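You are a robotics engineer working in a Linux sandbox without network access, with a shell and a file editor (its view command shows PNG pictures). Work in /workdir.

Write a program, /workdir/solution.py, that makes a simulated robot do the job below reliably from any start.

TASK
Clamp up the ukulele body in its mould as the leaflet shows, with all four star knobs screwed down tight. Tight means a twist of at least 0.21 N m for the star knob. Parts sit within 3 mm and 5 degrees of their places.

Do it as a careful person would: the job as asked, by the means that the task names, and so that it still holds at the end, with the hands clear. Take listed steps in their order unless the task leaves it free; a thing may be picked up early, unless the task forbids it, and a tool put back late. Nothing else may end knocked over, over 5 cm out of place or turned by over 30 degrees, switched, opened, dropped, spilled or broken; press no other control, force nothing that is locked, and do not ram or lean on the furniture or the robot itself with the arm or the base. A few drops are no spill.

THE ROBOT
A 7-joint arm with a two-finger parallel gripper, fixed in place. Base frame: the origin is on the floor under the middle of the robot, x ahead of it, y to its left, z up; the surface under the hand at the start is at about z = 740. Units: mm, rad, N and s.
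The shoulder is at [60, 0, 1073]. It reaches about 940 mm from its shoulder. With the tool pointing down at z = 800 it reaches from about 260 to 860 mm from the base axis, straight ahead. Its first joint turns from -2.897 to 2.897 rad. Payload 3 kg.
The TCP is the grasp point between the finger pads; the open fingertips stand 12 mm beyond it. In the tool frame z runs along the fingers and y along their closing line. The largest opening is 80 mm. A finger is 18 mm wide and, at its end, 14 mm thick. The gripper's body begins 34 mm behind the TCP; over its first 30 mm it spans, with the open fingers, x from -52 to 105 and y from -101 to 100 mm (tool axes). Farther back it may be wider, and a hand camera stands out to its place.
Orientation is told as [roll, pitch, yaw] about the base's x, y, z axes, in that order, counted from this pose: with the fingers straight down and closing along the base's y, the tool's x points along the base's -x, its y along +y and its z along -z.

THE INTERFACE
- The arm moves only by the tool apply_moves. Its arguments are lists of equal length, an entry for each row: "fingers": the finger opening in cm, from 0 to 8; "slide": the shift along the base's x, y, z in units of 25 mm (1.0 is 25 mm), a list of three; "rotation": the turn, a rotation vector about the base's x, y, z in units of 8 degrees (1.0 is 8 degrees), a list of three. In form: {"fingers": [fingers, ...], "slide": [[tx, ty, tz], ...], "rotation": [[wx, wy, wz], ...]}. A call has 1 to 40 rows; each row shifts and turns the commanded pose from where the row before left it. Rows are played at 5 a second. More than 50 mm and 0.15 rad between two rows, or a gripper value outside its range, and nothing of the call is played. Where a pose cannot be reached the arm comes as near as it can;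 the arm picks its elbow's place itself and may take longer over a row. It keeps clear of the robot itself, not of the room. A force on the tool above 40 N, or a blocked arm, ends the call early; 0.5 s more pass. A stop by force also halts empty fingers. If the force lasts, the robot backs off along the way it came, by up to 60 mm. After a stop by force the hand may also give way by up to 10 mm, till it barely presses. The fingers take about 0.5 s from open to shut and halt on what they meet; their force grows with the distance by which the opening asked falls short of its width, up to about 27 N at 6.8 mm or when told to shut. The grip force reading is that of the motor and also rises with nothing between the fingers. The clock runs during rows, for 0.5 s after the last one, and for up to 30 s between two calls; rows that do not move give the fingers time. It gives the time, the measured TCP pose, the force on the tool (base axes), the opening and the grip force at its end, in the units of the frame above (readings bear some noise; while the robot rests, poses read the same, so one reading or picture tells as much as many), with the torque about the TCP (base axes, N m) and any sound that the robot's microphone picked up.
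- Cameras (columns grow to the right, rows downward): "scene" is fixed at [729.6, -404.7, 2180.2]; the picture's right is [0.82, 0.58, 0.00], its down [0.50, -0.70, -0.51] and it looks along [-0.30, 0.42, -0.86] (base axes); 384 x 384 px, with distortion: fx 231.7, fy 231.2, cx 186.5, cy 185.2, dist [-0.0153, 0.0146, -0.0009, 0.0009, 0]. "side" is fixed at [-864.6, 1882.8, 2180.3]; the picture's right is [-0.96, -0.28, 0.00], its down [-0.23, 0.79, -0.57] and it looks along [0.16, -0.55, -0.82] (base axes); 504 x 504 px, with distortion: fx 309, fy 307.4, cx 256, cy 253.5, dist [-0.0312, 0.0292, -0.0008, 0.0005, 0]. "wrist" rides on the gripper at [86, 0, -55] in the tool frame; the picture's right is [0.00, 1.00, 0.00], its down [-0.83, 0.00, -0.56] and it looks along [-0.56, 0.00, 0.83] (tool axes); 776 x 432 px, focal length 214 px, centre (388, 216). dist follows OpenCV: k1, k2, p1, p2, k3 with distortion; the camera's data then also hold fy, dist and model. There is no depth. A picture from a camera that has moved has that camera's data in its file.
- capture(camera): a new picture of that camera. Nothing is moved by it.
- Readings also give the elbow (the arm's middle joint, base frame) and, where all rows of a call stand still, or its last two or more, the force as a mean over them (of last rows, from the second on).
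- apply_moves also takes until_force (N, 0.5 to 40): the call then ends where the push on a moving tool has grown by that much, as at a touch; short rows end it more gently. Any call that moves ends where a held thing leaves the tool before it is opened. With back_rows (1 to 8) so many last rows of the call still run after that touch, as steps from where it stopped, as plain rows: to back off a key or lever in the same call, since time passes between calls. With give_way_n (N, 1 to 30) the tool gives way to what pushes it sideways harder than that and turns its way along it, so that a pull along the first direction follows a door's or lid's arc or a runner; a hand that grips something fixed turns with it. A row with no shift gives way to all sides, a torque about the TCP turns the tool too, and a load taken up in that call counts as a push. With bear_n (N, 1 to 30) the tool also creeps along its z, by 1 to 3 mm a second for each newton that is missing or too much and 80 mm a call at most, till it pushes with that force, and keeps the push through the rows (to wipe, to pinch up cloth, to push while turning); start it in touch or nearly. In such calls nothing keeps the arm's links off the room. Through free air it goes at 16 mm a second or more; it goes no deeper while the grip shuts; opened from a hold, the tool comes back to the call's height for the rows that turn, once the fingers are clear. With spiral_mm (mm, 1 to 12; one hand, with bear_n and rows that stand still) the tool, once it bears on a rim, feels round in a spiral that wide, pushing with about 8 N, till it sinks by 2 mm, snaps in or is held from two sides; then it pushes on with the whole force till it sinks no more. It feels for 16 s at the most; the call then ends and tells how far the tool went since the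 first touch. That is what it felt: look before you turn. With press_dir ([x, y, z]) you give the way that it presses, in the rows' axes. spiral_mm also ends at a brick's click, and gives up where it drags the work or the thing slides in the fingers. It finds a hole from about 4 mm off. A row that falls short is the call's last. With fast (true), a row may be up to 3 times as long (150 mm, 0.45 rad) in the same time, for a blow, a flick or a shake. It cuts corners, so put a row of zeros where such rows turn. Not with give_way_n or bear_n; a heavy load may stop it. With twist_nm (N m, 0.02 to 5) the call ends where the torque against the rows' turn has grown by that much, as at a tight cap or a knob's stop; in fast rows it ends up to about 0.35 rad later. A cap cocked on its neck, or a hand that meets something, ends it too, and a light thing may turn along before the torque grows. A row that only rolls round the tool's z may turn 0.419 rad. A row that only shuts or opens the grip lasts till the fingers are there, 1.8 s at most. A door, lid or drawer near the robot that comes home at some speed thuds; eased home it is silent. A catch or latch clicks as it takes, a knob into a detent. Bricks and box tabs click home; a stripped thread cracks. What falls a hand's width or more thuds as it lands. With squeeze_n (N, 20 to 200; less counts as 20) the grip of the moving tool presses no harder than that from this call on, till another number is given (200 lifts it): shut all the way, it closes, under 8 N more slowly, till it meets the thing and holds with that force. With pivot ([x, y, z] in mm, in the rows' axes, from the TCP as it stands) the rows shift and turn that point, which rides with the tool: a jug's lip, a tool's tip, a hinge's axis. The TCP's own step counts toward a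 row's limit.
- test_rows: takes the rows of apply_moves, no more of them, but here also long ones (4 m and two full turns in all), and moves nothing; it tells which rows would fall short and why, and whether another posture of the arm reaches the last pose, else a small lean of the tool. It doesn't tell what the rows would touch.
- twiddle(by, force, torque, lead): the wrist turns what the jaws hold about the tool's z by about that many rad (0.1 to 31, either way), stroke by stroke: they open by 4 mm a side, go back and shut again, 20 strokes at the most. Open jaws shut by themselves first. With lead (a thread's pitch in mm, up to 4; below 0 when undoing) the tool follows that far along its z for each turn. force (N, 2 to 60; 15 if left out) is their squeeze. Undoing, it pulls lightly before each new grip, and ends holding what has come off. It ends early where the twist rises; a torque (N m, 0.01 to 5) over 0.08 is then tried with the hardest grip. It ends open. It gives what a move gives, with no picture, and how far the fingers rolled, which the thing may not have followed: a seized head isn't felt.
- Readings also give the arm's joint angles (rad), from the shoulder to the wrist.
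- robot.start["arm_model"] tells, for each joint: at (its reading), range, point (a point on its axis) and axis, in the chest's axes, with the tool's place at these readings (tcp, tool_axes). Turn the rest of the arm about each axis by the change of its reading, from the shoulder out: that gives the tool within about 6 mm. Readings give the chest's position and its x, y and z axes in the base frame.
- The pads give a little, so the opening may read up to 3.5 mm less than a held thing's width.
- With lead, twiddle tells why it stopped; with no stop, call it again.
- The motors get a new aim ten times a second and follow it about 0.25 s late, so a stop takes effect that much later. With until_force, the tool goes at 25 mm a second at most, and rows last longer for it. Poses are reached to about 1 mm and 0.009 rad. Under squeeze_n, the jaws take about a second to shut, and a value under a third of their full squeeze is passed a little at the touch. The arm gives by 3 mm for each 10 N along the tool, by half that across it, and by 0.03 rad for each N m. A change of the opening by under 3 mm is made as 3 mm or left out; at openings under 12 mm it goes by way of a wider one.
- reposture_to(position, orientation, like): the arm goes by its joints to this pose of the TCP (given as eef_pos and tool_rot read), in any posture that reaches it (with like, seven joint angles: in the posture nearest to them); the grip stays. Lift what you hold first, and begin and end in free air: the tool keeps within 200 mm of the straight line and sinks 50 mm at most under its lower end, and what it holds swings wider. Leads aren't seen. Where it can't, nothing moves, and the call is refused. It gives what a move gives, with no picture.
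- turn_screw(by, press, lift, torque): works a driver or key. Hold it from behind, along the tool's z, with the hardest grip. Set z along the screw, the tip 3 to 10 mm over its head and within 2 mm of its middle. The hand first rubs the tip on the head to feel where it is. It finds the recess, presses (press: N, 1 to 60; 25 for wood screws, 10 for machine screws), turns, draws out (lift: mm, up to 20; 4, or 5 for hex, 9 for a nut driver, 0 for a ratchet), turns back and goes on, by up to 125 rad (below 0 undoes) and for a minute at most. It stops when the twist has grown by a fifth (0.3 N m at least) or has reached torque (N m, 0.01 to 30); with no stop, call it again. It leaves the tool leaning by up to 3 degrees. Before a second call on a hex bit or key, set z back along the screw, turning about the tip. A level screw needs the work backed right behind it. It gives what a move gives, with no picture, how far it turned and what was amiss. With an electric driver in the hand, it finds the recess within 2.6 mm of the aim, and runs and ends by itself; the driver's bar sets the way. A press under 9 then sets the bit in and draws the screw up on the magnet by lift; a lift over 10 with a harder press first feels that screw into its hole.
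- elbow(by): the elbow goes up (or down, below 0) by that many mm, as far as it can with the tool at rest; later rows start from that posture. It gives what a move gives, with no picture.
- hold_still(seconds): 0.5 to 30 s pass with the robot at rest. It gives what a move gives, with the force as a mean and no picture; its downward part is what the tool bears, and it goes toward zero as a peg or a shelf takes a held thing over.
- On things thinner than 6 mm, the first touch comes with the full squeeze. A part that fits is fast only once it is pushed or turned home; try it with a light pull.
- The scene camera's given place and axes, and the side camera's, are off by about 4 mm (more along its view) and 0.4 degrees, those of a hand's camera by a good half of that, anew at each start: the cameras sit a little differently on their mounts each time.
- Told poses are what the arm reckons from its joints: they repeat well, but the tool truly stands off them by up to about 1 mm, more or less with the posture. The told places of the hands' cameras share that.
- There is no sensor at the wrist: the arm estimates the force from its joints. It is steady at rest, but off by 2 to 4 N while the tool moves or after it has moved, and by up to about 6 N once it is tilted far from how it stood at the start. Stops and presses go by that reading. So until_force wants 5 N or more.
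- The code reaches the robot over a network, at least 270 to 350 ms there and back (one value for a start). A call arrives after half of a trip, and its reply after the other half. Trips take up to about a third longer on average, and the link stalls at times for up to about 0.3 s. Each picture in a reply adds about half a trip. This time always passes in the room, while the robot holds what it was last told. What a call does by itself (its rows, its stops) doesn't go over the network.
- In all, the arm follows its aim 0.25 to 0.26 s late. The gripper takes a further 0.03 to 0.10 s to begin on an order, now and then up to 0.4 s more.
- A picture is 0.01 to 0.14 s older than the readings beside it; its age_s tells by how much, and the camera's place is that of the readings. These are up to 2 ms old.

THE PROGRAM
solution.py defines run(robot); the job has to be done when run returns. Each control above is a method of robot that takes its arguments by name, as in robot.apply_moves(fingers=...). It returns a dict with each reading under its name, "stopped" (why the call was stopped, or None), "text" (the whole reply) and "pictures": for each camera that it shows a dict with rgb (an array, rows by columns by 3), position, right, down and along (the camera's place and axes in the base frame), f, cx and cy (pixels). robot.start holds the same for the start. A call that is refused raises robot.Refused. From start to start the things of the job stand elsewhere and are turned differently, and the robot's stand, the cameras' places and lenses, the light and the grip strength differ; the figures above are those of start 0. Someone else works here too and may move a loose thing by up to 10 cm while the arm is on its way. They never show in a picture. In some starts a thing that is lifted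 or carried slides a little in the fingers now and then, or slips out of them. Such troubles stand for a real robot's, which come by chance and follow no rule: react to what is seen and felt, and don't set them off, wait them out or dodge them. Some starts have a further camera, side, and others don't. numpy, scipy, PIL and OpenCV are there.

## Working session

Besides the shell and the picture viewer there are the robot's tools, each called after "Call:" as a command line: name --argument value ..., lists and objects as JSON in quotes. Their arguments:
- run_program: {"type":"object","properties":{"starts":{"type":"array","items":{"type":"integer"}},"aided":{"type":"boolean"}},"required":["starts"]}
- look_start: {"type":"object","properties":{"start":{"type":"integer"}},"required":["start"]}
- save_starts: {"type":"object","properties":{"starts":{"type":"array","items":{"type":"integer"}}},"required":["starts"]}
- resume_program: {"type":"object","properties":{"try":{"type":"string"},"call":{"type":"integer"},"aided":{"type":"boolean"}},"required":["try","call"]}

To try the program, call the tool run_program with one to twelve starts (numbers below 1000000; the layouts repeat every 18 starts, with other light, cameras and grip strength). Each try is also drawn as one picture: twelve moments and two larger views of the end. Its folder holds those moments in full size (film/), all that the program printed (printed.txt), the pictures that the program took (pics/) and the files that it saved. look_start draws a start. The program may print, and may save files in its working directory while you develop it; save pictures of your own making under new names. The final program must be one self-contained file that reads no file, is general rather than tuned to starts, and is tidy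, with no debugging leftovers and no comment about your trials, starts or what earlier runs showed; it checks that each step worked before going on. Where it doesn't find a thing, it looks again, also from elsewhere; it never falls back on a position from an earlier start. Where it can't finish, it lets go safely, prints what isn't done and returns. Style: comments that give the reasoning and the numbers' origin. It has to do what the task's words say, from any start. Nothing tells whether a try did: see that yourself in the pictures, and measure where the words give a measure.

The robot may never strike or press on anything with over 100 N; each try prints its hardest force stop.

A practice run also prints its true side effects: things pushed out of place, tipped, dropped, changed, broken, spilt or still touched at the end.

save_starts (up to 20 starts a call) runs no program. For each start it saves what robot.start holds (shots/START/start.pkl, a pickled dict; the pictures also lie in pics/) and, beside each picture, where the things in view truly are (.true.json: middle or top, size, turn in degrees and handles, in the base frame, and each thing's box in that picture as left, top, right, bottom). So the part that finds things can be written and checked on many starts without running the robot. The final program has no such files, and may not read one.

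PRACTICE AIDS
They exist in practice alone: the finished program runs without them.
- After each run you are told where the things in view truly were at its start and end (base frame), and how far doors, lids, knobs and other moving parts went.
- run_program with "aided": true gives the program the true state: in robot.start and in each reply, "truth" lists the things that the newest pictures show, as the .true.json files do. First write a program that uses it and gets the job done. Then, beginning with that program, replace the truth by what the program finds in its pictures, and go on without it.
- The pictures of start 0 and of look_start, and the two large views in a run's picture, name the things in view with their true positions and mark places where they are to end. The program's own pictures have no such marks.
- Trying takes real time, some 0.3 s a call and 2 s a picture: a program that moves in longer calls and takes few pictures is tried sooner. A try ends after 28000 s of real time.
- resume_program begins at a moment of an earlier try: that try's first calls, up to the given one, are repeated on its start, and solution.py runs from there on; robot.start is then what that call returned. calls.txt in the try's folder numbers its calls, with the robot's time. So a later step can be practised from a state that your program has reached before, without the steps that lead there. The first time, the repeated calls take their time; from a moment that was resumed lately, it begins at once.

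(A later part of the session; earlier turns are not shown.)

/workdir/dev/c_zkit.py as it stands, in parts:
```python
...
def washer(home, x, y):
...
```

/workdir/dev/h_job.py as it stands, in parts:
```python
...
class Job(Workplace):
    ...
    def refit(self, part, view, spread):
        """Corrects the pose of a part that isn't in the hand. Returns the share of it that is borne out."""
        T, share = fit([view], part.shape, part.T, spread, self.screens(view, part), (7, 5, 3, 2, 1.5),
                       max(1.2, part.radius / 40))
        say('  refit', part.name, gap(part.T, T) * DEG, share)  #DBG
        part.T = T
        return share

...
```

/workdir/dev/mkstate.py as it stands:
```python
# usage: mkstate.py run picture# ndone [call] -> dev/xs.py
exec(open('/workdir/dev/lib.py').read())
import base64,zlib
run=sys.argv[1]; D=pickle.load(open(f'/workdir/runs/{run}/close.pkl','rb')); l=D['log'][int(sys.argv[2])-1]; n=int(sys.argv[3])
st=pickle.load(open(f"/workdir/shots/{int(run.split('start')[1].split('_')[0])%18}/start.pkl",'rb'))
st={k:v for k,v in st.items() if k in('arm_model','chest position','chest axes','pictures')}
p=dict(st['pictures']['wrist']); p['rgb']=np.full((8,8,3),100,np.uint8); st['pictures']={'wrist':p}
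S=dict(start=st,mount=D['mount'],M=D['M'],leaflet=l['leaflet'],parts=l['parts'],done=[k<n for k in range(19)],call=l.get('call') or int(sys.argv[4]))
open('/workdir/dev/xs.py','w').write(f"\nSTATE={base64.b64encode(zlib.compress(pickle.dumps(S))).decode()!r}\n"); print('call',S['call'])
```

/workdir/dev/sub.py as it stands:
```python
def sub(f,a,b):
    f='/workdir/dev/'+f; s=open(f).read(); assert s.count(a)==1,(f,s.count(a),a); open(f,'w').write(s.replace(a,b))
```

```bash
cd /workdir; grep -v guesses runs/048_start132/log.txt | cut -c1-130 | head -60
```

```text
[1 c679 4s]   refit washer [ 1.94  1.63  0.1   0.01  0.   -0.  ] 0.27
[2 c682 6s]   refit washer [ 2.28  1.69  0.11 -0.   -0.01  0.  ] 0.29
[3 c685 10s]   refit washer [ 0.95  0.46  0.01 -0.    0.   -0.  ] 0.22
[3 c685 10s] hunt washer 0 [102.88  55.99 798.2 ]
[6 c694 21s] found washer 0.96 at [ 85.3  51.9 832.4] up [-0.  0.  1.] x [ 0.69 -0.73 -0.  ]
[6 c694 22s] plan washer stops 0 cost 9.5 grip [ 0.   0.  11.4] [-0. -1. -0.] tilt [0. 0.]
[7 c697 27s]   refit washer [ 0.05 -0.77  0.54  0.03  0.02 -0.1 ] 0.92
[7 c700 30s]   gripped 19.4 [ 1.1  0.3 -0.7] [-0.11 -0.82 -1.14 -0.39  0.02  0.16]
[8 c704 37s]   held [-0.15 -0.13 -0.13] [-0.5   0.26 -0.08] 0.81 19.4
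[8 c704 37s]   mould [-0.74 -0.2   0.08] [-0.12  0.07 -0.06] 0.95
[9 c708 41s]   held [-0.05  0.08 -0.04] [ 0.29  0.08 -0.04] 0.84 19.4
[9 c708 41s]   enter 0 None [-0.3  1.1  0.7] heights -4.03 -3.94 [-0.    0.02 11.11  0.13 -0.17  0.4 ]
[9 c709 43s]   down None [0.8 1.1 1.7] [-0.07  0.09  1.81  0.13 -0.17 -0.12]
[10 c713 47s]   refit washer [-0.39  0.12  0.2   0.    0.01  0.  ] 0.89
[10 c713 47s]   refit washer [ 0.18 -0.01 -0.87  0.57  0.65  0.07] 0.9
[10 c713 47s] == washer 0.89 0.9 [-0.39  0.12  0.2   0.    0.01  0.  ] [ 0.07  0.    0.94  0.78  0.62 -0.06]
[11 c716 51s]   refit washer [-0.58  1.1   0.02  0.    0.    0.  ] 0.91
[12 c719 54s]   refit washer [-0.17  0.28 -0.   -0.   -0.    0.  ] 0.92
[13 c722 57s]   refit washer [ 0.05  0.05 -0.18 -0.02  0.01  0.  ] 0.92
```

```bash
cd /workdir; ls dev | head -80; wc -l dev/[a-w]_*.py dev/z_run.py; cat dev/final.sh; cat dev/build.sh; cat dev/x4.py; cat dev/z_run.py; cat dev/rep.sh
```

```text
a_head.py
alltruth.pkl
b_shape.py
base0.py
build.sh
c_parts.py
c_zkit.py
d_vision.py
e1.py
e2.py
e3.py
e4.py
e5.py
e6.py
e7.py
e8.py
e9.py
e_arm.py
f_find.py
f_plan.py
final.sh
fix0.pkl
g_cell.py
h_job.py
leaflets.pkl
lib.py
m1.py
m2.py
m3.py
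m4.py
m5.py
m6.py
mkstate.py
mlib.py
mould.pkl
old_drag.txt
rep.sh
rep2.sh
sub.py
surv2.pkl
surveys.pkl
t1.py
t10.py
t11.py
t12.py
t13.py
t14.py
t15.py
t16.py
t17.py
t18.py
t19.py
t2.py
t20.py
t21.py
t22.py
t23.py
t24.py
t25.py
t26.py
t27.py
t28.py
t29.py
t3.py
t30.py
t31.py
t32.py
t33.py
t34.py
t35.py
t36.py
t37.py
t38.py
t39.py
t4.py
t40.py
t41.py
t42.py
t43.py
t44.py
   102 dev/a_head.py
   144 dev/b_shape.py
   101 dev/c_parts.py
   192 dev/c_zkit.py
   257 dev/d_vision.py
   348 dev/e_arm.py
   117 dev/f_find.py
   279 dev/f_plan.py
   227 dev/g_cell.py
   454 dev/h_job.py
    13 dev/z_run.py
  2234 total
#!/bin/bash
cd /workdir; cat dev/[a-w]_*.py dev/z_run.py | grep -v '#DBG$' | cat -s > /tmp/final0.py
python3 - <<'P'
import re
s=open('/tmp/final0.py').read()
# two blank lines before top-level definitions and section heads
s=re.sub(r'\n+(?=(def |class |@|# -{20,}\n# \w))','\n\n\n',s)
s=re.sub(r'(# -{20,})\n\n\n(?=def |class )',r'\1\n',s)
s=re.sub(r'(\n    [^\n]*\n)\n(?=[A-Za-z#])',r'\1\n\n',s)
open('/workdir/solution.py','w').write(s)
P
python3 -m py_compile solution.py; python3 -m pyflakes solution.py 2>/dev/null; wc solution.py
#!/bin/bash
cd /workdir; cat dev/[a-w]_*.py "$@" > solution.py; python3 -m py_compile solution.py


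import pickle, time, traceback, base64, zlib
LOG=[]; STATES=[]; OUT=open('log.txt','w'); DEG=np.array([1,1,1,57.3,57.3,57.3]); CALLS=[0]; T0=time.time()
np.set_printoptions(precision=2,suppress=True,linewidth=200)
STATE=None
def say(*a):
    print(f'[{len(LOG)} c{CALLS[0]} {time.time()-T0:.0f}s]',*[round(float(x),2) if isinstance(x,(float,np.floating)) else x for x in a],file=OUT,flush=True)
class Counted:
    def __init__(s,r): s._r=r; s.start=r.start; s.Refused=r.Refused
    def __getattr__(s,n):
        f=getattr(s._r,n)
        def g(**k):
            CALLS[0]+=1; r=f(**k); t=r.get('text','')
            if r.get('stopped') and not any(x in r['stopped'] for x in ('torque',)): say('   STOP',n,r['stopped'][:150],r.get('eef_pos'),r.get('force'))
            for line in t.split('\n'):
                if line.startswith(('sound','heard','micro')): say('   SOUND',line[:100])
            return r
        return g
def logged(w):
    arm=w.arm
    def look():
        arm.rest(); r=arm.robot.capture(camera='wrist'); v=View(r['pictures']['wrist'],arm.tool,arm.opening,arm.mount)
        LOG.append(dict(pic=r['pictures']['wrist'],tool=arm.tool,opening=arm.opening,truth=r.get('truth'),q=arm.joints,parts=[(p.T,p.held if p is w.load else None) for p in w.parts],done=[p.done for p in w.parts],call=CALLS[0],leaflet=w.leaflet.T)); return v
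    arm.look=look
def restored(robot):
    S=pickle.loads(zlib.decompress(base64.b64decode(STATE))); r=Counted(robot); CALLS[0]=S['call']
    r.start=dict(S['start'],**{k:v for k,v in robot.start.items() if k!='pictures'}); r.start['chest position']=S['start']['chest position']; r.start['chest axes']=S['start']['chest axes']
    w=Job(r); w.arm.mount.T=S['mount']; w.mould.T=w.board.T=w.rests.T=S['M']; w.leaflet.T=S['leaflet']; w.arm.fingers=w.arm.opening
    for p,(T,H),d in zip(w.parts,S['parts'],S['done']):
        p.T,p.done,p.held=T,d,H; p.last_seen=w.mould.T@flat(0,420 if p.shape is KNOB else -280,BOARD)
        if H is not None: w.load=p; w.arm.fingers=0; w.grip=p.grips[0]
    return w
def main(w):
    if STATE is not None: w.survey=w.spot_leaflet=w.take_stock=lambda:None
    w.work(); w.withdraw(100); print('done')
def run(robot):
    cv2.setNumThreads(1)
    w=Job(Counted(robot)) if STATE is None else restored(robot); logged(w)
    try: main(w)
    except Exception: say(traceback.format_exc()); print(traceback.format_exc()[-300:])
    finally:
        pickle.dump(dict(log=LOG,M=w.mould.T,mount=w.arm.mount.T),open('close.pkl','wb'))

def run(robot):
    job = Job(robot)
    try:
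        job.work()
        print("The body is clamped up in its mould, and all four star knobs are tight.")
    except Exception as trouble:      # whatever went wrong, the hand still has to let go
        left = [f"fit the {part.name}" for part in job.parts if not part.done] + ["tighten the star knobs"]
        print(f"Not finished: {trouble}. Still to do: {', '.join(left)}.")
    try:
        job.withdraw(100)
    except (Trouble, robot.Refused) as trouble:
        print(f"The hand may not be clear of the work: {trouble}.")
#!/bin/bash
# summary of the newest runs
cd /workdir; n=$(ls runs | tail -1 | cut -c1-3); n=${1:-$n}
for r in runs/${n}_*; do echo "$r: $(grep -c '\] == ' $r/log.txt) checks; last: $(tail -1 $r/log.txt | cut -c1-110)"; grep "TROUBLE\|Error\|SOUND\|plan.*stops [^0]\|STOP.*\(40 N\|block\|left\)" $r/log.txt | sed 's/ grip \[.*\] tilt/ tilt/; s/ | chest.*//; s/\] [^]]*joints allow.*/]/' | cut -c1-140 | head -${2:-25}; done
```

```bash
cd /workdir; cat dev/h_job.py
```

```text
# ----------------------------------------------------------------------------
# The job
# ----------------------------------------------------------------------------
# The twist that ends a stroke. The arm's torque reading strays by up to 0.2 N m, which
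# still leaves more than the 0.21 N m that the task asks for.
TWIST = 0.45
LOBE = np.pi / 3


def screwed(T, angle):
    """A pose turned clockwise about the vertical through it, and sunk as a thread takes it."""
    return nudged(T, np.r_[0, 0, -PITCH * angle / (2 * np.pi), 0, 0, -angle])


class Job(Workplace):
    def __init__(self, robot):
        super().__init__(robot)
        self.grip = None      # how the load is held
        self.balked = []      # the hand's poses in which a grip has just failed

    # -- Looking ---------------------------------------------------------------
    def refit(self, part, view, spread):
        """Corrects the pose of a part that isn't in the hand. Returns the share of it that is borne out."""
        T, share = fit([view], part.shape, part.T, spread, self.screens(view, part), (7, 5, 3, 2, 1.5),
                       max(1.2, part.radius / 40))
        say('  refit', part.name, gap(part.T, T) * DEG, share)  #DBG
        part.T = T
        return share

    def see_load(self, view):
        """Measures how the part sits in the fingers, and tells whether the picture shows that.
        It can only slide along the pads and pivot on them."""
        part, tool = self.load, view.tool
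        if view.opening < EMPTY:
            raise Dropped(f"the {part.name} is gone from the fingers")
        if self.grip.askew:
            return False
        # A curved edge may also twist a little between the pads, and a knob spin till it lies on its lobes.
        curved = part in self.parts[:2] or part.shape is SOUNDBOARD
        spins, play = ((0, -1.5, 1.5, -3, 3) if curved else [0]), 0.03
        before, closing, along, slide = tool @ part.held, tool[:3, 1], tool[:3, 2], 2
        if part.shape is KNOB:
            spins, play, along = (0, 15, 30, 45), 0.3, before[:3, 2]
        if part.shape is WASHER:      # the fingers hide its width, so its distance can't be seen and is kept
            along, slide = unit(before[:3, 3] - view.eye), 0.2
        axes, others = squared(np.c_[np.cross(closing, along), closing, along]), self.screens(view, part)

        def rated(T, reaches=(6, 4, 2.5, 1.5)):
            if part.shape is WASHER:
                T = shifted(T, along * (along @ (before - T)[:3, 3]))
            T, share = fit([view], part.shape, T, (2, 0.4, slide, 0.03, 0.06, play), others, reaches, 1.5, axes)
            # Lines in the background may suit a wrong pose, so the less it has moved the likelier it is.
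            # Any straight one would suit a flat part seen edge on.
            moved = np.linalg.norm(part.strays(T, before), axis=1).max()
            edge_on = part.shape in (WASHER, SOUNDBOARD) and abs(carry(inv(T), view.eye)[2]) < 18
            return 0 if edge_on else share - min(0.007 * moved, 0.12), T

        found = [rated(before, (2.5, 1.5))]
        found += [rated(nudged(tool, np.r_[0, 0, 0, axes[:, 2] * deg(spin)]) @ part.held) for spin in spins]
        for enough, swing, travel in ((0.82, 30, 8), (0.6, 80, 16)):
            if max(rating for rating, _ in found) < enough:
                stances = [pose(R=rot(axes[:, 1] * deg(angle)) @ rot(axes[:, 2] * deg(spin)) @ tool[:3, :3]) @ part.held
                           for angle in np.arange(-swing, swing + 0.1, min(120 / part.radius, 5)) for spin in spins]
                spots = carry(tool, np.mgrid[-travel:travel + 1:2, 0:1, -6:travel + 5:2].reshape(3, -1).T)
                found += map(rated, sweep([Grain(view)], part.shape, stances, spots, 2, 3))
        share, T = max(found, key=lambda fitted: fitted[0])
        say('  held', carry(inv(tool) @ T @ inv(part.held), 0 * Z), gap(part.held, inv(tool) @ T)[3:] * 57.3, share, self.arm.opening)  #DBG
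        if share > 0.45:
            part.held = inv(tool) @ T
        return share > 0.45

    def see_mould(self, view):
        """The mould as the hand sees it from here, which takes out the arm's own error of about a millimetre."""
        T, share = fit([view], MOULD, self.mould.T, (1.5, 1.5, 1, 0.003, 0.003, 0.005), self.screens(view, self.mould),
                       (3, 2, 1.5), 3)
        say('  mould', carry(T, RIM * Z) - carry(self.mould.T, RIM * Z), gap(self.mould.T, T)[3:] * 57.3, share)  #DBG
        return T if share > 0.45 else self.mould.T

    # -- Taking and putting down -------------------------------------------------
    def planner(self, part):
        seat = self.mould.T @ part.seat
        return Planner(self.arm.chain, self.space(part), part, seat, lambda: self.staged(part), self.balked)

    def plan(self, part):
        """The next move for a part, and the steps that make it."""
        planner = self.planner(part)
        ways = [(functools.partial(planner.way, stops=stops), (self.take, self.set_down if stops else self.seat))
                for stops in range(4 * planner.takeable(part.T))]
        ways += [(planner.anyhow, (self.take, self.set_down))]
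        for way, steps in ways + [(planner.dragging, (self.drag,)), (planner.pulling, (self.drag,))]:
            move = way(part.T)
            if move:
                say('plan', part.name, 'stops', getattr(way, 'keywords', {}).get('stops', getattr(way, '__name__', '')), 'cost', move.cost, 'grip', move.grip.T[:3, 3], move.grip.T[:3, 1], 'tilt', np.degrees(np.arccos(-np.array([(move.start @ move.grip.T)[2, 2], (move.end @ move.grip.T)[2, 2]]).clip(-1, 1))))  #DBG
                return move, steps
        # A new look may show it otherwise, and for want of others the failed grips get another try.
        self.balked = []
        self.lose(part, part.T)
        raise Trouble(f"can't get a grip on the {part.name}")

    def approach(self, part, move):
        """Looks at the part from close by, since it may have been moved. Returns the hand's pose for the grip."""
        part.T = move.start
        self.travel(backed(part.T @ move.grip.T, Planner.HOVER))
        share = self.refit(part, self.arm.look(), (3, 3, 1, 0.004, 0.004, 0.05))
        moved, turned = apart(move.start, part.T)
        # A dark part in the hand's shadow shows few edges; that they lie where they should is then enough.
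        if share < (0.45 if moved < 2 and turned < 0.05 else 0.62):
            self.lose(part, move.start)
            raise Trouble(f"the {part.name} isn't where it was")
        if moved > 5:
            raise Trouble(f"the {part.name} has shifted")
        return part.T @ move.grip.T

    def drag(self, part, move):
        """Slides a part along with the fingertips."""
        arm = self.arm
        arm.fingers = move.grip.width
        pressed = raised(self.approach(part, move), -3.5)
        arm.line(raised(pressed, 14))
        # Sent 3.5 mm into its top, the stretched arm presses with 5 N. Elsewhere 2 mm past the touch give more.
        if arm.creep(pressed, 2) and arm.chain.slack(pressed) > 80:
            pressed = raised(pressed, np.clip((arm.tool - pressed)[2, 3] - 2, 0, 2.5))
        say('  touch', gap(pressed, arm.tool) * DEG)  #DBG
        if apart(pressed, arm.tool)[0] < 7:      # else the wrong fingertip has come down on it
            arm.play([pressed] * 3 + between(pressed, move.end @ inv(move.start) @ pressed, 4), until_force=20)
            say('  dragged', arm.force, gap(move.end @ move.grip.T, arm.tool) * DEG, arm.joints)  #DBG
        arm.play(between(arm.aim, raised(arm.aim, 15), 5))
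        arm.line(backed(arm.aim, 40))
        say('  expected', carry(inv(self.mould.T), part.centre(move.end)), (inv(self.mould.T) @ move.end)[:3, 0])  #DBG
        self.lose(part, move.end)

    def take(self, part, move):
        """Grips a part and lifts it."""
        arm, grip = self.arm, move.grip
        arm.fingers = grip.before
        goal = self.approach(part, move)
        arm.line(backed(goal, 24))
        # Heights are good to a millimetre or so, which is too much for a washer that lies flat: there the
        # fingertips are sent on to graze the bench, and further still after a miss.
        deeper = 1.4 + 0.5 * min(len(self.balked), 2) if grip.grazes else 0
        # A fingertip may touch the bench a little early; a part that isn't thin is still held well then.
        there = (not arm.creep(raised(goal, -deeper), 4)
                 or apart(goal, arm.tool)[0] < np.clip(min(part.high - part.low) / 2, 2, 5))
        if there:
            arm.set_fingers(0)
        short = carry(inv(arm.tool), goal[:3, 3]) * [1, 0, 1]
        say('  gripped', arm.opening, arm.force, gap(goal, arm.tool) * DEG)  #DBG
        if not (there and grip.least < arm.opening < grip.width + 3.5):
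            arm.set_fingers(grip.before)
            arm.line(backed(arm.aim, 40))
            self.balked.append(goal)
            self.lose(part, part.T)
            raise Trouble(f"the fingers didn't get hold of the {part.name}")
        part.held, self.load, self.grip, self.balked = pose(short) @ grip.held, part, grip, []
        if arm.creep(raised(arm.aim, 30), 5):      # it is under something
            arm.creep(backed(arm.aim, 30), 5)

    def let_go(self):
        arm, part = self.arm, self.load
        part.T, self.load = arm.tool @ part.held, None
        arm.set_fingers(self.grip.after)
        arm.line(backed(arm.aim, 45))

    def set_down(self, part, move):
        arm, end, held = self.arm, move.end, part.held
        self.travel(raised(end, 30) @ inv(held))
        sure = self.see_load(arm.look())
        if apart(held, part.held)[1] > deg(20):      # too far for the hand to follow: the bench rights it
            part.held, sure = held, False
        goal = end @ inv(part.held)
        goal = raised(goal, max(0.3, 0.8 - self.space().over_ground(goal[None], hand_boxes(self.grip.after))[0]))
        arm.line(raised(goal, 6 if sure else 18))
        arm.creep(goal, 2.5)
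        say('  set down', str(arm.reply['stopped'])[:18], arm.force, gap(goal, arm.tool) * DEG)  #DBG
        self.let_go()
        # It may have toppled.
        part.T = end
        if self.refit(part, arm.look(), (3, 3, 1, 0.02, 0.02, 0.2)) < 0.75:
            self.lose(part, end)
        else:
            part.T = self.settled(part, part.T)

    def park(self):
        """Puts the load down on a free place, whichever way it is held."""
        part = self.load
        self.arm.creep(raised(self.arm.aim, part.depth + 5), 5)
        for held in (part.held, self.grip.held):      # as it hangs now, else as it was taken
            end = self.planner(part).resting(inv(held), self.grip.after)
            if end is not None:
                part.held = held
                return self.set_down(part, Move(0, self.grip, None, end))
        raise Stuck(f"there is no room to put the {part.name} down")

    # -- Fitting -------------------------------------------------------------------
    def feel_down(self, goal, depth, sway):
        """Lowers the load 4 mm past the tops of its pins or the edge of its slot, `depth` above the goal.
        To find the way in, it first strokes to and fro in ever new directions, bearing with 2 to 7 N.
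        Rows under 1 mm aren't played, and each is doubled for the arm to follow."""
        if sway:
            rows = [shifted(goal, Z * (depth - z) + sway * rot(Z * k * deg(155)) @ X)
                    for k, z in enumerate(np.linspace(0.5, 2.3, 15))]
            self.arm.play([T for T in rows for _ in range(2)], until_force=16)
        self.arm.play([raised(goal, depth - 4)] * 2, until_force=8)

    def enter(self, part, seat):
        """Gets the part down its pins or into its slot, which have no lead-in. A long part that catches
        at one end pivots in the fingers without any force to be felt: a picture tells."""
        arm = self.arm
        for sway in (0, 1.0, 1.5, 1.0, 2.0, 1.5, 2.5):
            goal = seat @ inv(part.held)
            if self.space().hand_clear(raised(goal, 3), self.grip.after) < 0:
                raise Trouble(f"the {part.name} has slid too far in the fingers")
            arm.line(raised(goal, part.depth + 3), 8)
            self.feel_down(goal, part.depth, sway)
            stop = arm.reply['stopped']  #DBG
            if not self.see_load(arm.look()):
                break
            heights = part.strays(arm.tool @ part.held, seat)[:, 2]
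            say('  enter', sway, stop and stop[:18], arm.force, 'heights', heights.min() - part.depth, heights.max() - part.depth, self.off(seat))  #DBG
            if heights.max() < part.depth - 1.8:
                # A knob is let go just short of its thread, and a washer before the fingertips, which reach
                # under it, press on the bar: that would lever up the bar's other end.
                under = -carry(inv(part.held), [(-9, 0, 12), (9, 0, 12)])[:, 2].min()
                short = max(under - 0.3, 2) if part.shape is WASHER else THREAD + 1 if part.shape is KNOB else 0.5
                end = raised(seat, short) @ inv(part.held)
                arm.creep(end)
                say('  down', str(arm.reply['stopped'])[:18], arm.force, self.off(seat))  #DBG
                if apart(end, arm.tool)[0] < 4:
                    return
                heights = part.strays(arm.tool @ part.held, seat)[:, 2]
            arm.line(raised(arm.aim, max(part.depth + 2 - heights.min(), 3)), 8)
        raise Trouble(f"the {part.name} doesn't go in")

    def off(self, seat):  #DBG
        return (np.kron(np.eye(2), self.mould.T[:3, :3].T) @ gap(seat, self.arm.tool @ self.load.held)) * DEG  #DBG

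    def seat(self, part, move):
        """Brings the held part to its seat, lets go and checks that it stays there."""
        arm, first, second = self.arm, part is self.parts[0], part is self.parts[1]
        nominal = inv(self.mould.T) @ move.end
        # The spreader passes the short brace's pockets on their neck side and slides under them.
        # The second side passes the ends of the first a little wide, above the mould's rim.
        aside, height = (-24 * Y, 36) if part.shape is SPREADER else (-3 * X, 41) if second else (0 * X, None)
        hover = raised(self.mould.T @ shifted(nominal, aside), part.over) @ inv(part.held)
        if part.shape is BAR and carry(inv(self.mould.T), arm.aim[:3, 3])[0] > MOULD[0].high[0]:
            # Turned crosswise first, it can't fall into the slot beside the mould, where no finger would reach it.
            arm.travel(shifted(hover, self.mould.T[:3, :3] @ [160, -nominal[1, 3], 10]), self.space(), part)
        self.travel(hover)
        view = arm.look()
        if not self.see_load(view):
            raise Trouble(f"can't make out how the {part.name} is held")
        M = self.see_mould(view)
        # The sides go in a little short of the mould's wall, so as not to catch on its rim.
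        seat = M @ shifted(nominal, -1.5 * X if first else 0.5 * X if second else 0 * X)
        if height:
            arm.line(raised(M @ shifted(nominal, aside), height) @ inv(part.held), 8)
            arm.creep(raised(seat, height) @ inv(part.held))
        self.enter(part, seat)
        if first:
            arm.creep(M @ shifted(nominal, 0.7 * X + 0.5 * Z) @ inv(part.held))
        self.let_go()
        self.check(part, raised(M @ nominal, THREAD if part.shape is KNOB else 0))
        if part.shape is not KNOB:      # the seat itself tells best where it is
            part.T = move.end

    def check(self, part, seat):
        """A single picture mixes up height and slant, so it is asked whether it fits the part in its seat
        about as well as in any pose nearby."""
        view, left = self.arm.look(), part.T
        part.T, spin = seat, 0.2 if part.shape is KNOB else 0.005
        in_seat, seated = self.refit(part, view, (0.5, 0.5, 0.3, 0.002, 0.002, spin)), part.T
        part.T = left
        anywhere = self.refit(part, view, (3, 3, 3, 0.05, 0.05, 0.05))
        say('==', part.name, in_seat, anywhere, gap(seat, seated) * DEG, gap(seat, part.T) * DEG)  #DBG
        if in_seat > max(0.55, anywhere - 0.15) and apart(seat, seated)[0] < 2.5:
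            part.T, part.done = seated, True
            return
        if anywhere < 0.62:
            self.lose(part, left)
        raise Trouble(f"the {part.name} isn't in its seat")

    def install(self, part):
        """Takes a part to its seat. After any trouble it begins anew from how things then lie."""
        for attempt in range(20):
            if part.done:
                return
            try:
                if self.load:
                    self.park()
                    if part is self.parts[1]:      # in catching, it may have levered the first side off the wall
                        self.parts[0].done = False
                        self.install(self.parts[0])
                if part.T is None:
                    self.hunt(part, attempt)
                if part.T is None:
                    raise Stuck(f"can't find the {part.name}")
                move, steps = self.plan(part)
                for step in steps:
                    step(part, move)
            except Stuck:
                raise
            except Trouble as trouble:
                say('TROUBLE', trouble, self.arm.opening, carry(inv(self.mould.T), self.arm.tool[:3, 3]), self.arm.reply['text'][-160:].replace('\n', ' | '))  #DBG
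                if self.load and (isinstance(trouble, Dropped) or self.arm.opening < EMPTY):
                    self.lose(part, self.arm.tool @ part.held)
        if not part.done:
            raise Stuck(f"the {part.name} can't be got into its seat")

    def confirm(self, washer):
        """Looks at a washer again before a knob hides it, and puts it back if it has come off its stud."""
        for turn in (0.4, -0.4, 1.2):
            view = self.look_at(washer.centre(), 130, turn, 0.45)
            if view and self.refit(washer, view, (1, 1, 0.3, 0.005, 0.005, 0.005)) > 0.55:
                washer.T = self.mould.T @ washer.seat
                return
            washer.T = self.mould.T @ washer.seat
        washer.done = False
        self.lose(washer, washer.T)
        self.install(washer)

    # -- Screwing the knobs down -----------------------------------------------------
    def straddle(self, knob):
        """Brings the open fingers round a knob on its stud, where the joints have most room for a stroke.
        Returns that pose and the lobes that a stroke may pass. Near the base the elbow folds too far for an
        upright hand, so it leans, and then turns less far."""
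        arm, chain, stud = self.arm, self.arm.chain, carry(self.mould.T, knob.seat[:3, 3])
        # The axis is taken halfway between the stud as surveyed and the knob as seen.
        upright = flat(*(stud + knob.T[:3, 3])[:2] / 2, knob.T[2, 3], yaw_of(knob.T))

        def room(T, lobes):
            angles = np.linspace(0, LOBE * lobes + deg(20), 2 * lobes + 3)
            postures = [chain.posture(screwed(T, angle)) for angle in angles]
            return min(-1 if q is None else min(chain.roll_left(q), 10 * chain.fold_left(q)) for q in postures)

        for lean, lobes in ((0, 3), (24, 2), (24, 1)):
            grips = from_above(8 * Z, Y, 26.8, 0, {lean, -lean})[::2]
            poses = [upright @ twin @ grip.T for twin in knob.twins for grip in grips]
            goal = max([T for T in poses if T[2, 0] > -0.01], key=lambda T: room(T, lobes))      # camera up
            if room(goal, lobes) > 0.4:
                break
        arm.fingers = 40
        self.travel(raised(goal, 30))
        if arm.creep(goal, 6) and apart(goal, arm.tool)[0] > 3:
            raise Trouble("the fingers don't get round a star knob")
        return goal, lobes

    def stroke(self, begin, angle, step):
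        """Turns the knob, pressing a little so that its thread takes, and goes back with open fingers.
        Tells whether the knob held back: the twist ended the stroke, or the lobes forced the jaws apart,
        which with their 15 mm lever takes 0.3 N m even of a weak grip of 20 N."""
        arm = self.arm
        most = 0.4 if begin[2, 2] < -0.999 else 0.14      # what a row may turn
        arm.set_fingers(0)
        width = arm.opening
        # Each way's first row doesn't turn: it only makes up for how far the hand has strayed.
        angles = np.linspace(0, angle, int(angle / min(step, most)) + 2)
        stopped = arm.play([raised(screwed(begin, a), -0.25 * a) for a in angles], twist_nm=TWIST)
        say('    stroke', stopped and stopped[:30], np.array(arm.reply['torque']), arm.force, arm.opening, arm.joints[[2, 3, 6]])  #DBG
        held_back = width > 20 and ("torque" in (stopped or "") or arm.opening > width + 1.5)
        turned = wrap(yaw_of(begin @ inv(arm.tool)) - angle / 2) + angle / 2
        arm.set_fingers(40)
        arm.glide([raised(screwed(begin, a), PITCH * (a - turned) / (2 * np.pi))
                   for a in np.linspace(turned, 0, int(abs(turned) / most) + 2)])
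        return held_back

    def wind(self, knob, lobes, beyond=0.0, step=0.4):
        """Turns a knob on by so many lobes, or till it holds back; after whole lobes the fingers meet its flats
        again. A last stroke may go `beyond` that. Returns whether it held back, and its height above its seat."""
        arm, (begin, most), stopped = self.arm, self.straddle(knob), False
        strokes = [LOBE * min(most, lobes - done) for done in range(0, max(lobes, 1), most)]
        strokes[-1] += beyond
        for angle in strokes:
            stopped = self.stroke(begin, angle, step)
            if stopped:
                break
            begin, knob.T = (raised(T, -PITCH * angle / (2 * np.pi)) for T in (begin, knob.T))
        view = arm.look()
        arm.line(raised(arm.aim, 30))
        others = self.screens(view, knob)
        # It may have stayed behind, if its thread didn't take at once.
        T, share = max((fit([view], KNOB, knob.T @ flat(0, 0, z, deg(spin)), (1, 1, 2, 0.01, 0.01, 0.2), others,
                            (6, 4, 2.5, 1.5), 1.2) for spin in (0, 15, 30, 45) for z in (0, 2.5)),
                       key=lambda found: found[1])
        say('  knob', gap(self.mould.T @ knob.seat, T) * DEG, share)  #DBG
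        if share < 0.55:
            raise Trouble("a star knob isn't to be seen on its stud")
        knob.T = T
        return stopped, T[2, 3] - knob.seat[2, 3]

    def run_down(self, knob):
        """Spins a knob down to just above its washer. Any further and it would lever the bar about
        the soundboard's edge, lifting the other end above the start of the thread."""
        height = knob.T[2, 3] - knob.seat[2, 3]
        for _ in range(6):
            if height < 2.2:
                return
            _, height = self.wind(knob, int(np.clip(round(6 * (height - 1.7) / PITCH), 3, 18)))
        raise Trouble("a star knob doesn't run down its thread")

    def tighten(self):
        """Goes crosswise round the knobs, half a turn at a time, till each has held back. Then each must
        hold back a short slow stroke as well, and be seen down on its washer. Both strokes end between
        two flats, where slipping jaws show."""
        knobs = [self.parts[k] for k in (-4, -1, -3, -2)]
        loose = knobs
        for _ in range(14):
            if loose:
                loose = [knob for knob in loose if not self.wind(knob, 3, deg(20), 0.22)[0]]
                continue
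            tries = [self.wind(knob, 0, deg(25), 0.06) for knob in knobs]
            loose = [knob for knob, (stopped, height) in zip(knobs, tries) if not stopped or height > 1.8]
            if not loose:
                return
        raise Trouble("a star knob doesn't come tight")

    # -- The whole -------------------------------------------------------------------
    def persist(self, step, *arguments):
        """Does a step with empty fingers, and again if it goes wrong."""
        for left in (2, 1, 0):
            try:
                return step(*arguments)
            except Trouble:
                say('TROUBLE', traceback.format_exc()[-90:].strip().split('\n')[-1])  #DBG
                if not left:
                    raise
                self.withdraw(40)

    def withdraw(self, height):
        """Puts down what is held, opens the fingers and lifts the hand."""
        if self.load:
            try:
                self.park()
            except Trouble:
                # Lowered till it touches, it is at least not dropped.
                self.arm.creep(raised(self.arm.aim, BENCH - self.arm.aim[2, 3]), 5)
                self.let_go()
        self.arm.set_fingers(max(self.arm.fingers, 40))
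        self.arm.creep(raised(self.arm.aim, height), 5)

    def work(self):
        self.persist(self.survey)
        self.persist(self.spot_leaflet)
        self.persist(self.take_stock)
        washers, knobs = self.parts[-8:-4], self.parts[-4:]
        for part in self.parts[:-4]:
            self.install(part)
        for washer in washers:
            self.persist(self.confirm, washer)
        for knob in knobs:
            self.install(knob)
            self.persist(self.run_down, knob)
        self.persist(self.tighten)
```

```bash
cd /workdir; cat dev/x12.py; python3 - <<'P'
exec(open('/workdir/dev/sub.py').read())
sub('h_job.py','''            if view and self.refit(washer, view, (1, 1, 0.3, 0.005, 0.005, 0.005)) > 0.55:
                washer.T = self.mould.T @ washer.seat
                return
            washer.T = self.mould.T @ washer.seat
''','''            seen = view and self.refit(washer, view, (1, 1, 0.3, 0.005, 0.005, 0.005)) > 0.55
            washer.T = self.mould.T @ washer.seat
            if seen:
                return
''')
P
awk 'length>120 && !/#DBG/{print FILENAME": "FNR}' dev/[a-w]_*.py; python3 dev/mkstate.py 045_start126 111 14; dev/build.sh dev/x4.py dev/xs.py dev/x12.py
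```

```text
def main(w):
    for p in w.parts[:15]: w.install(p)
    for p in w.parts[11:15]: w.confirm(p)
call 515
```

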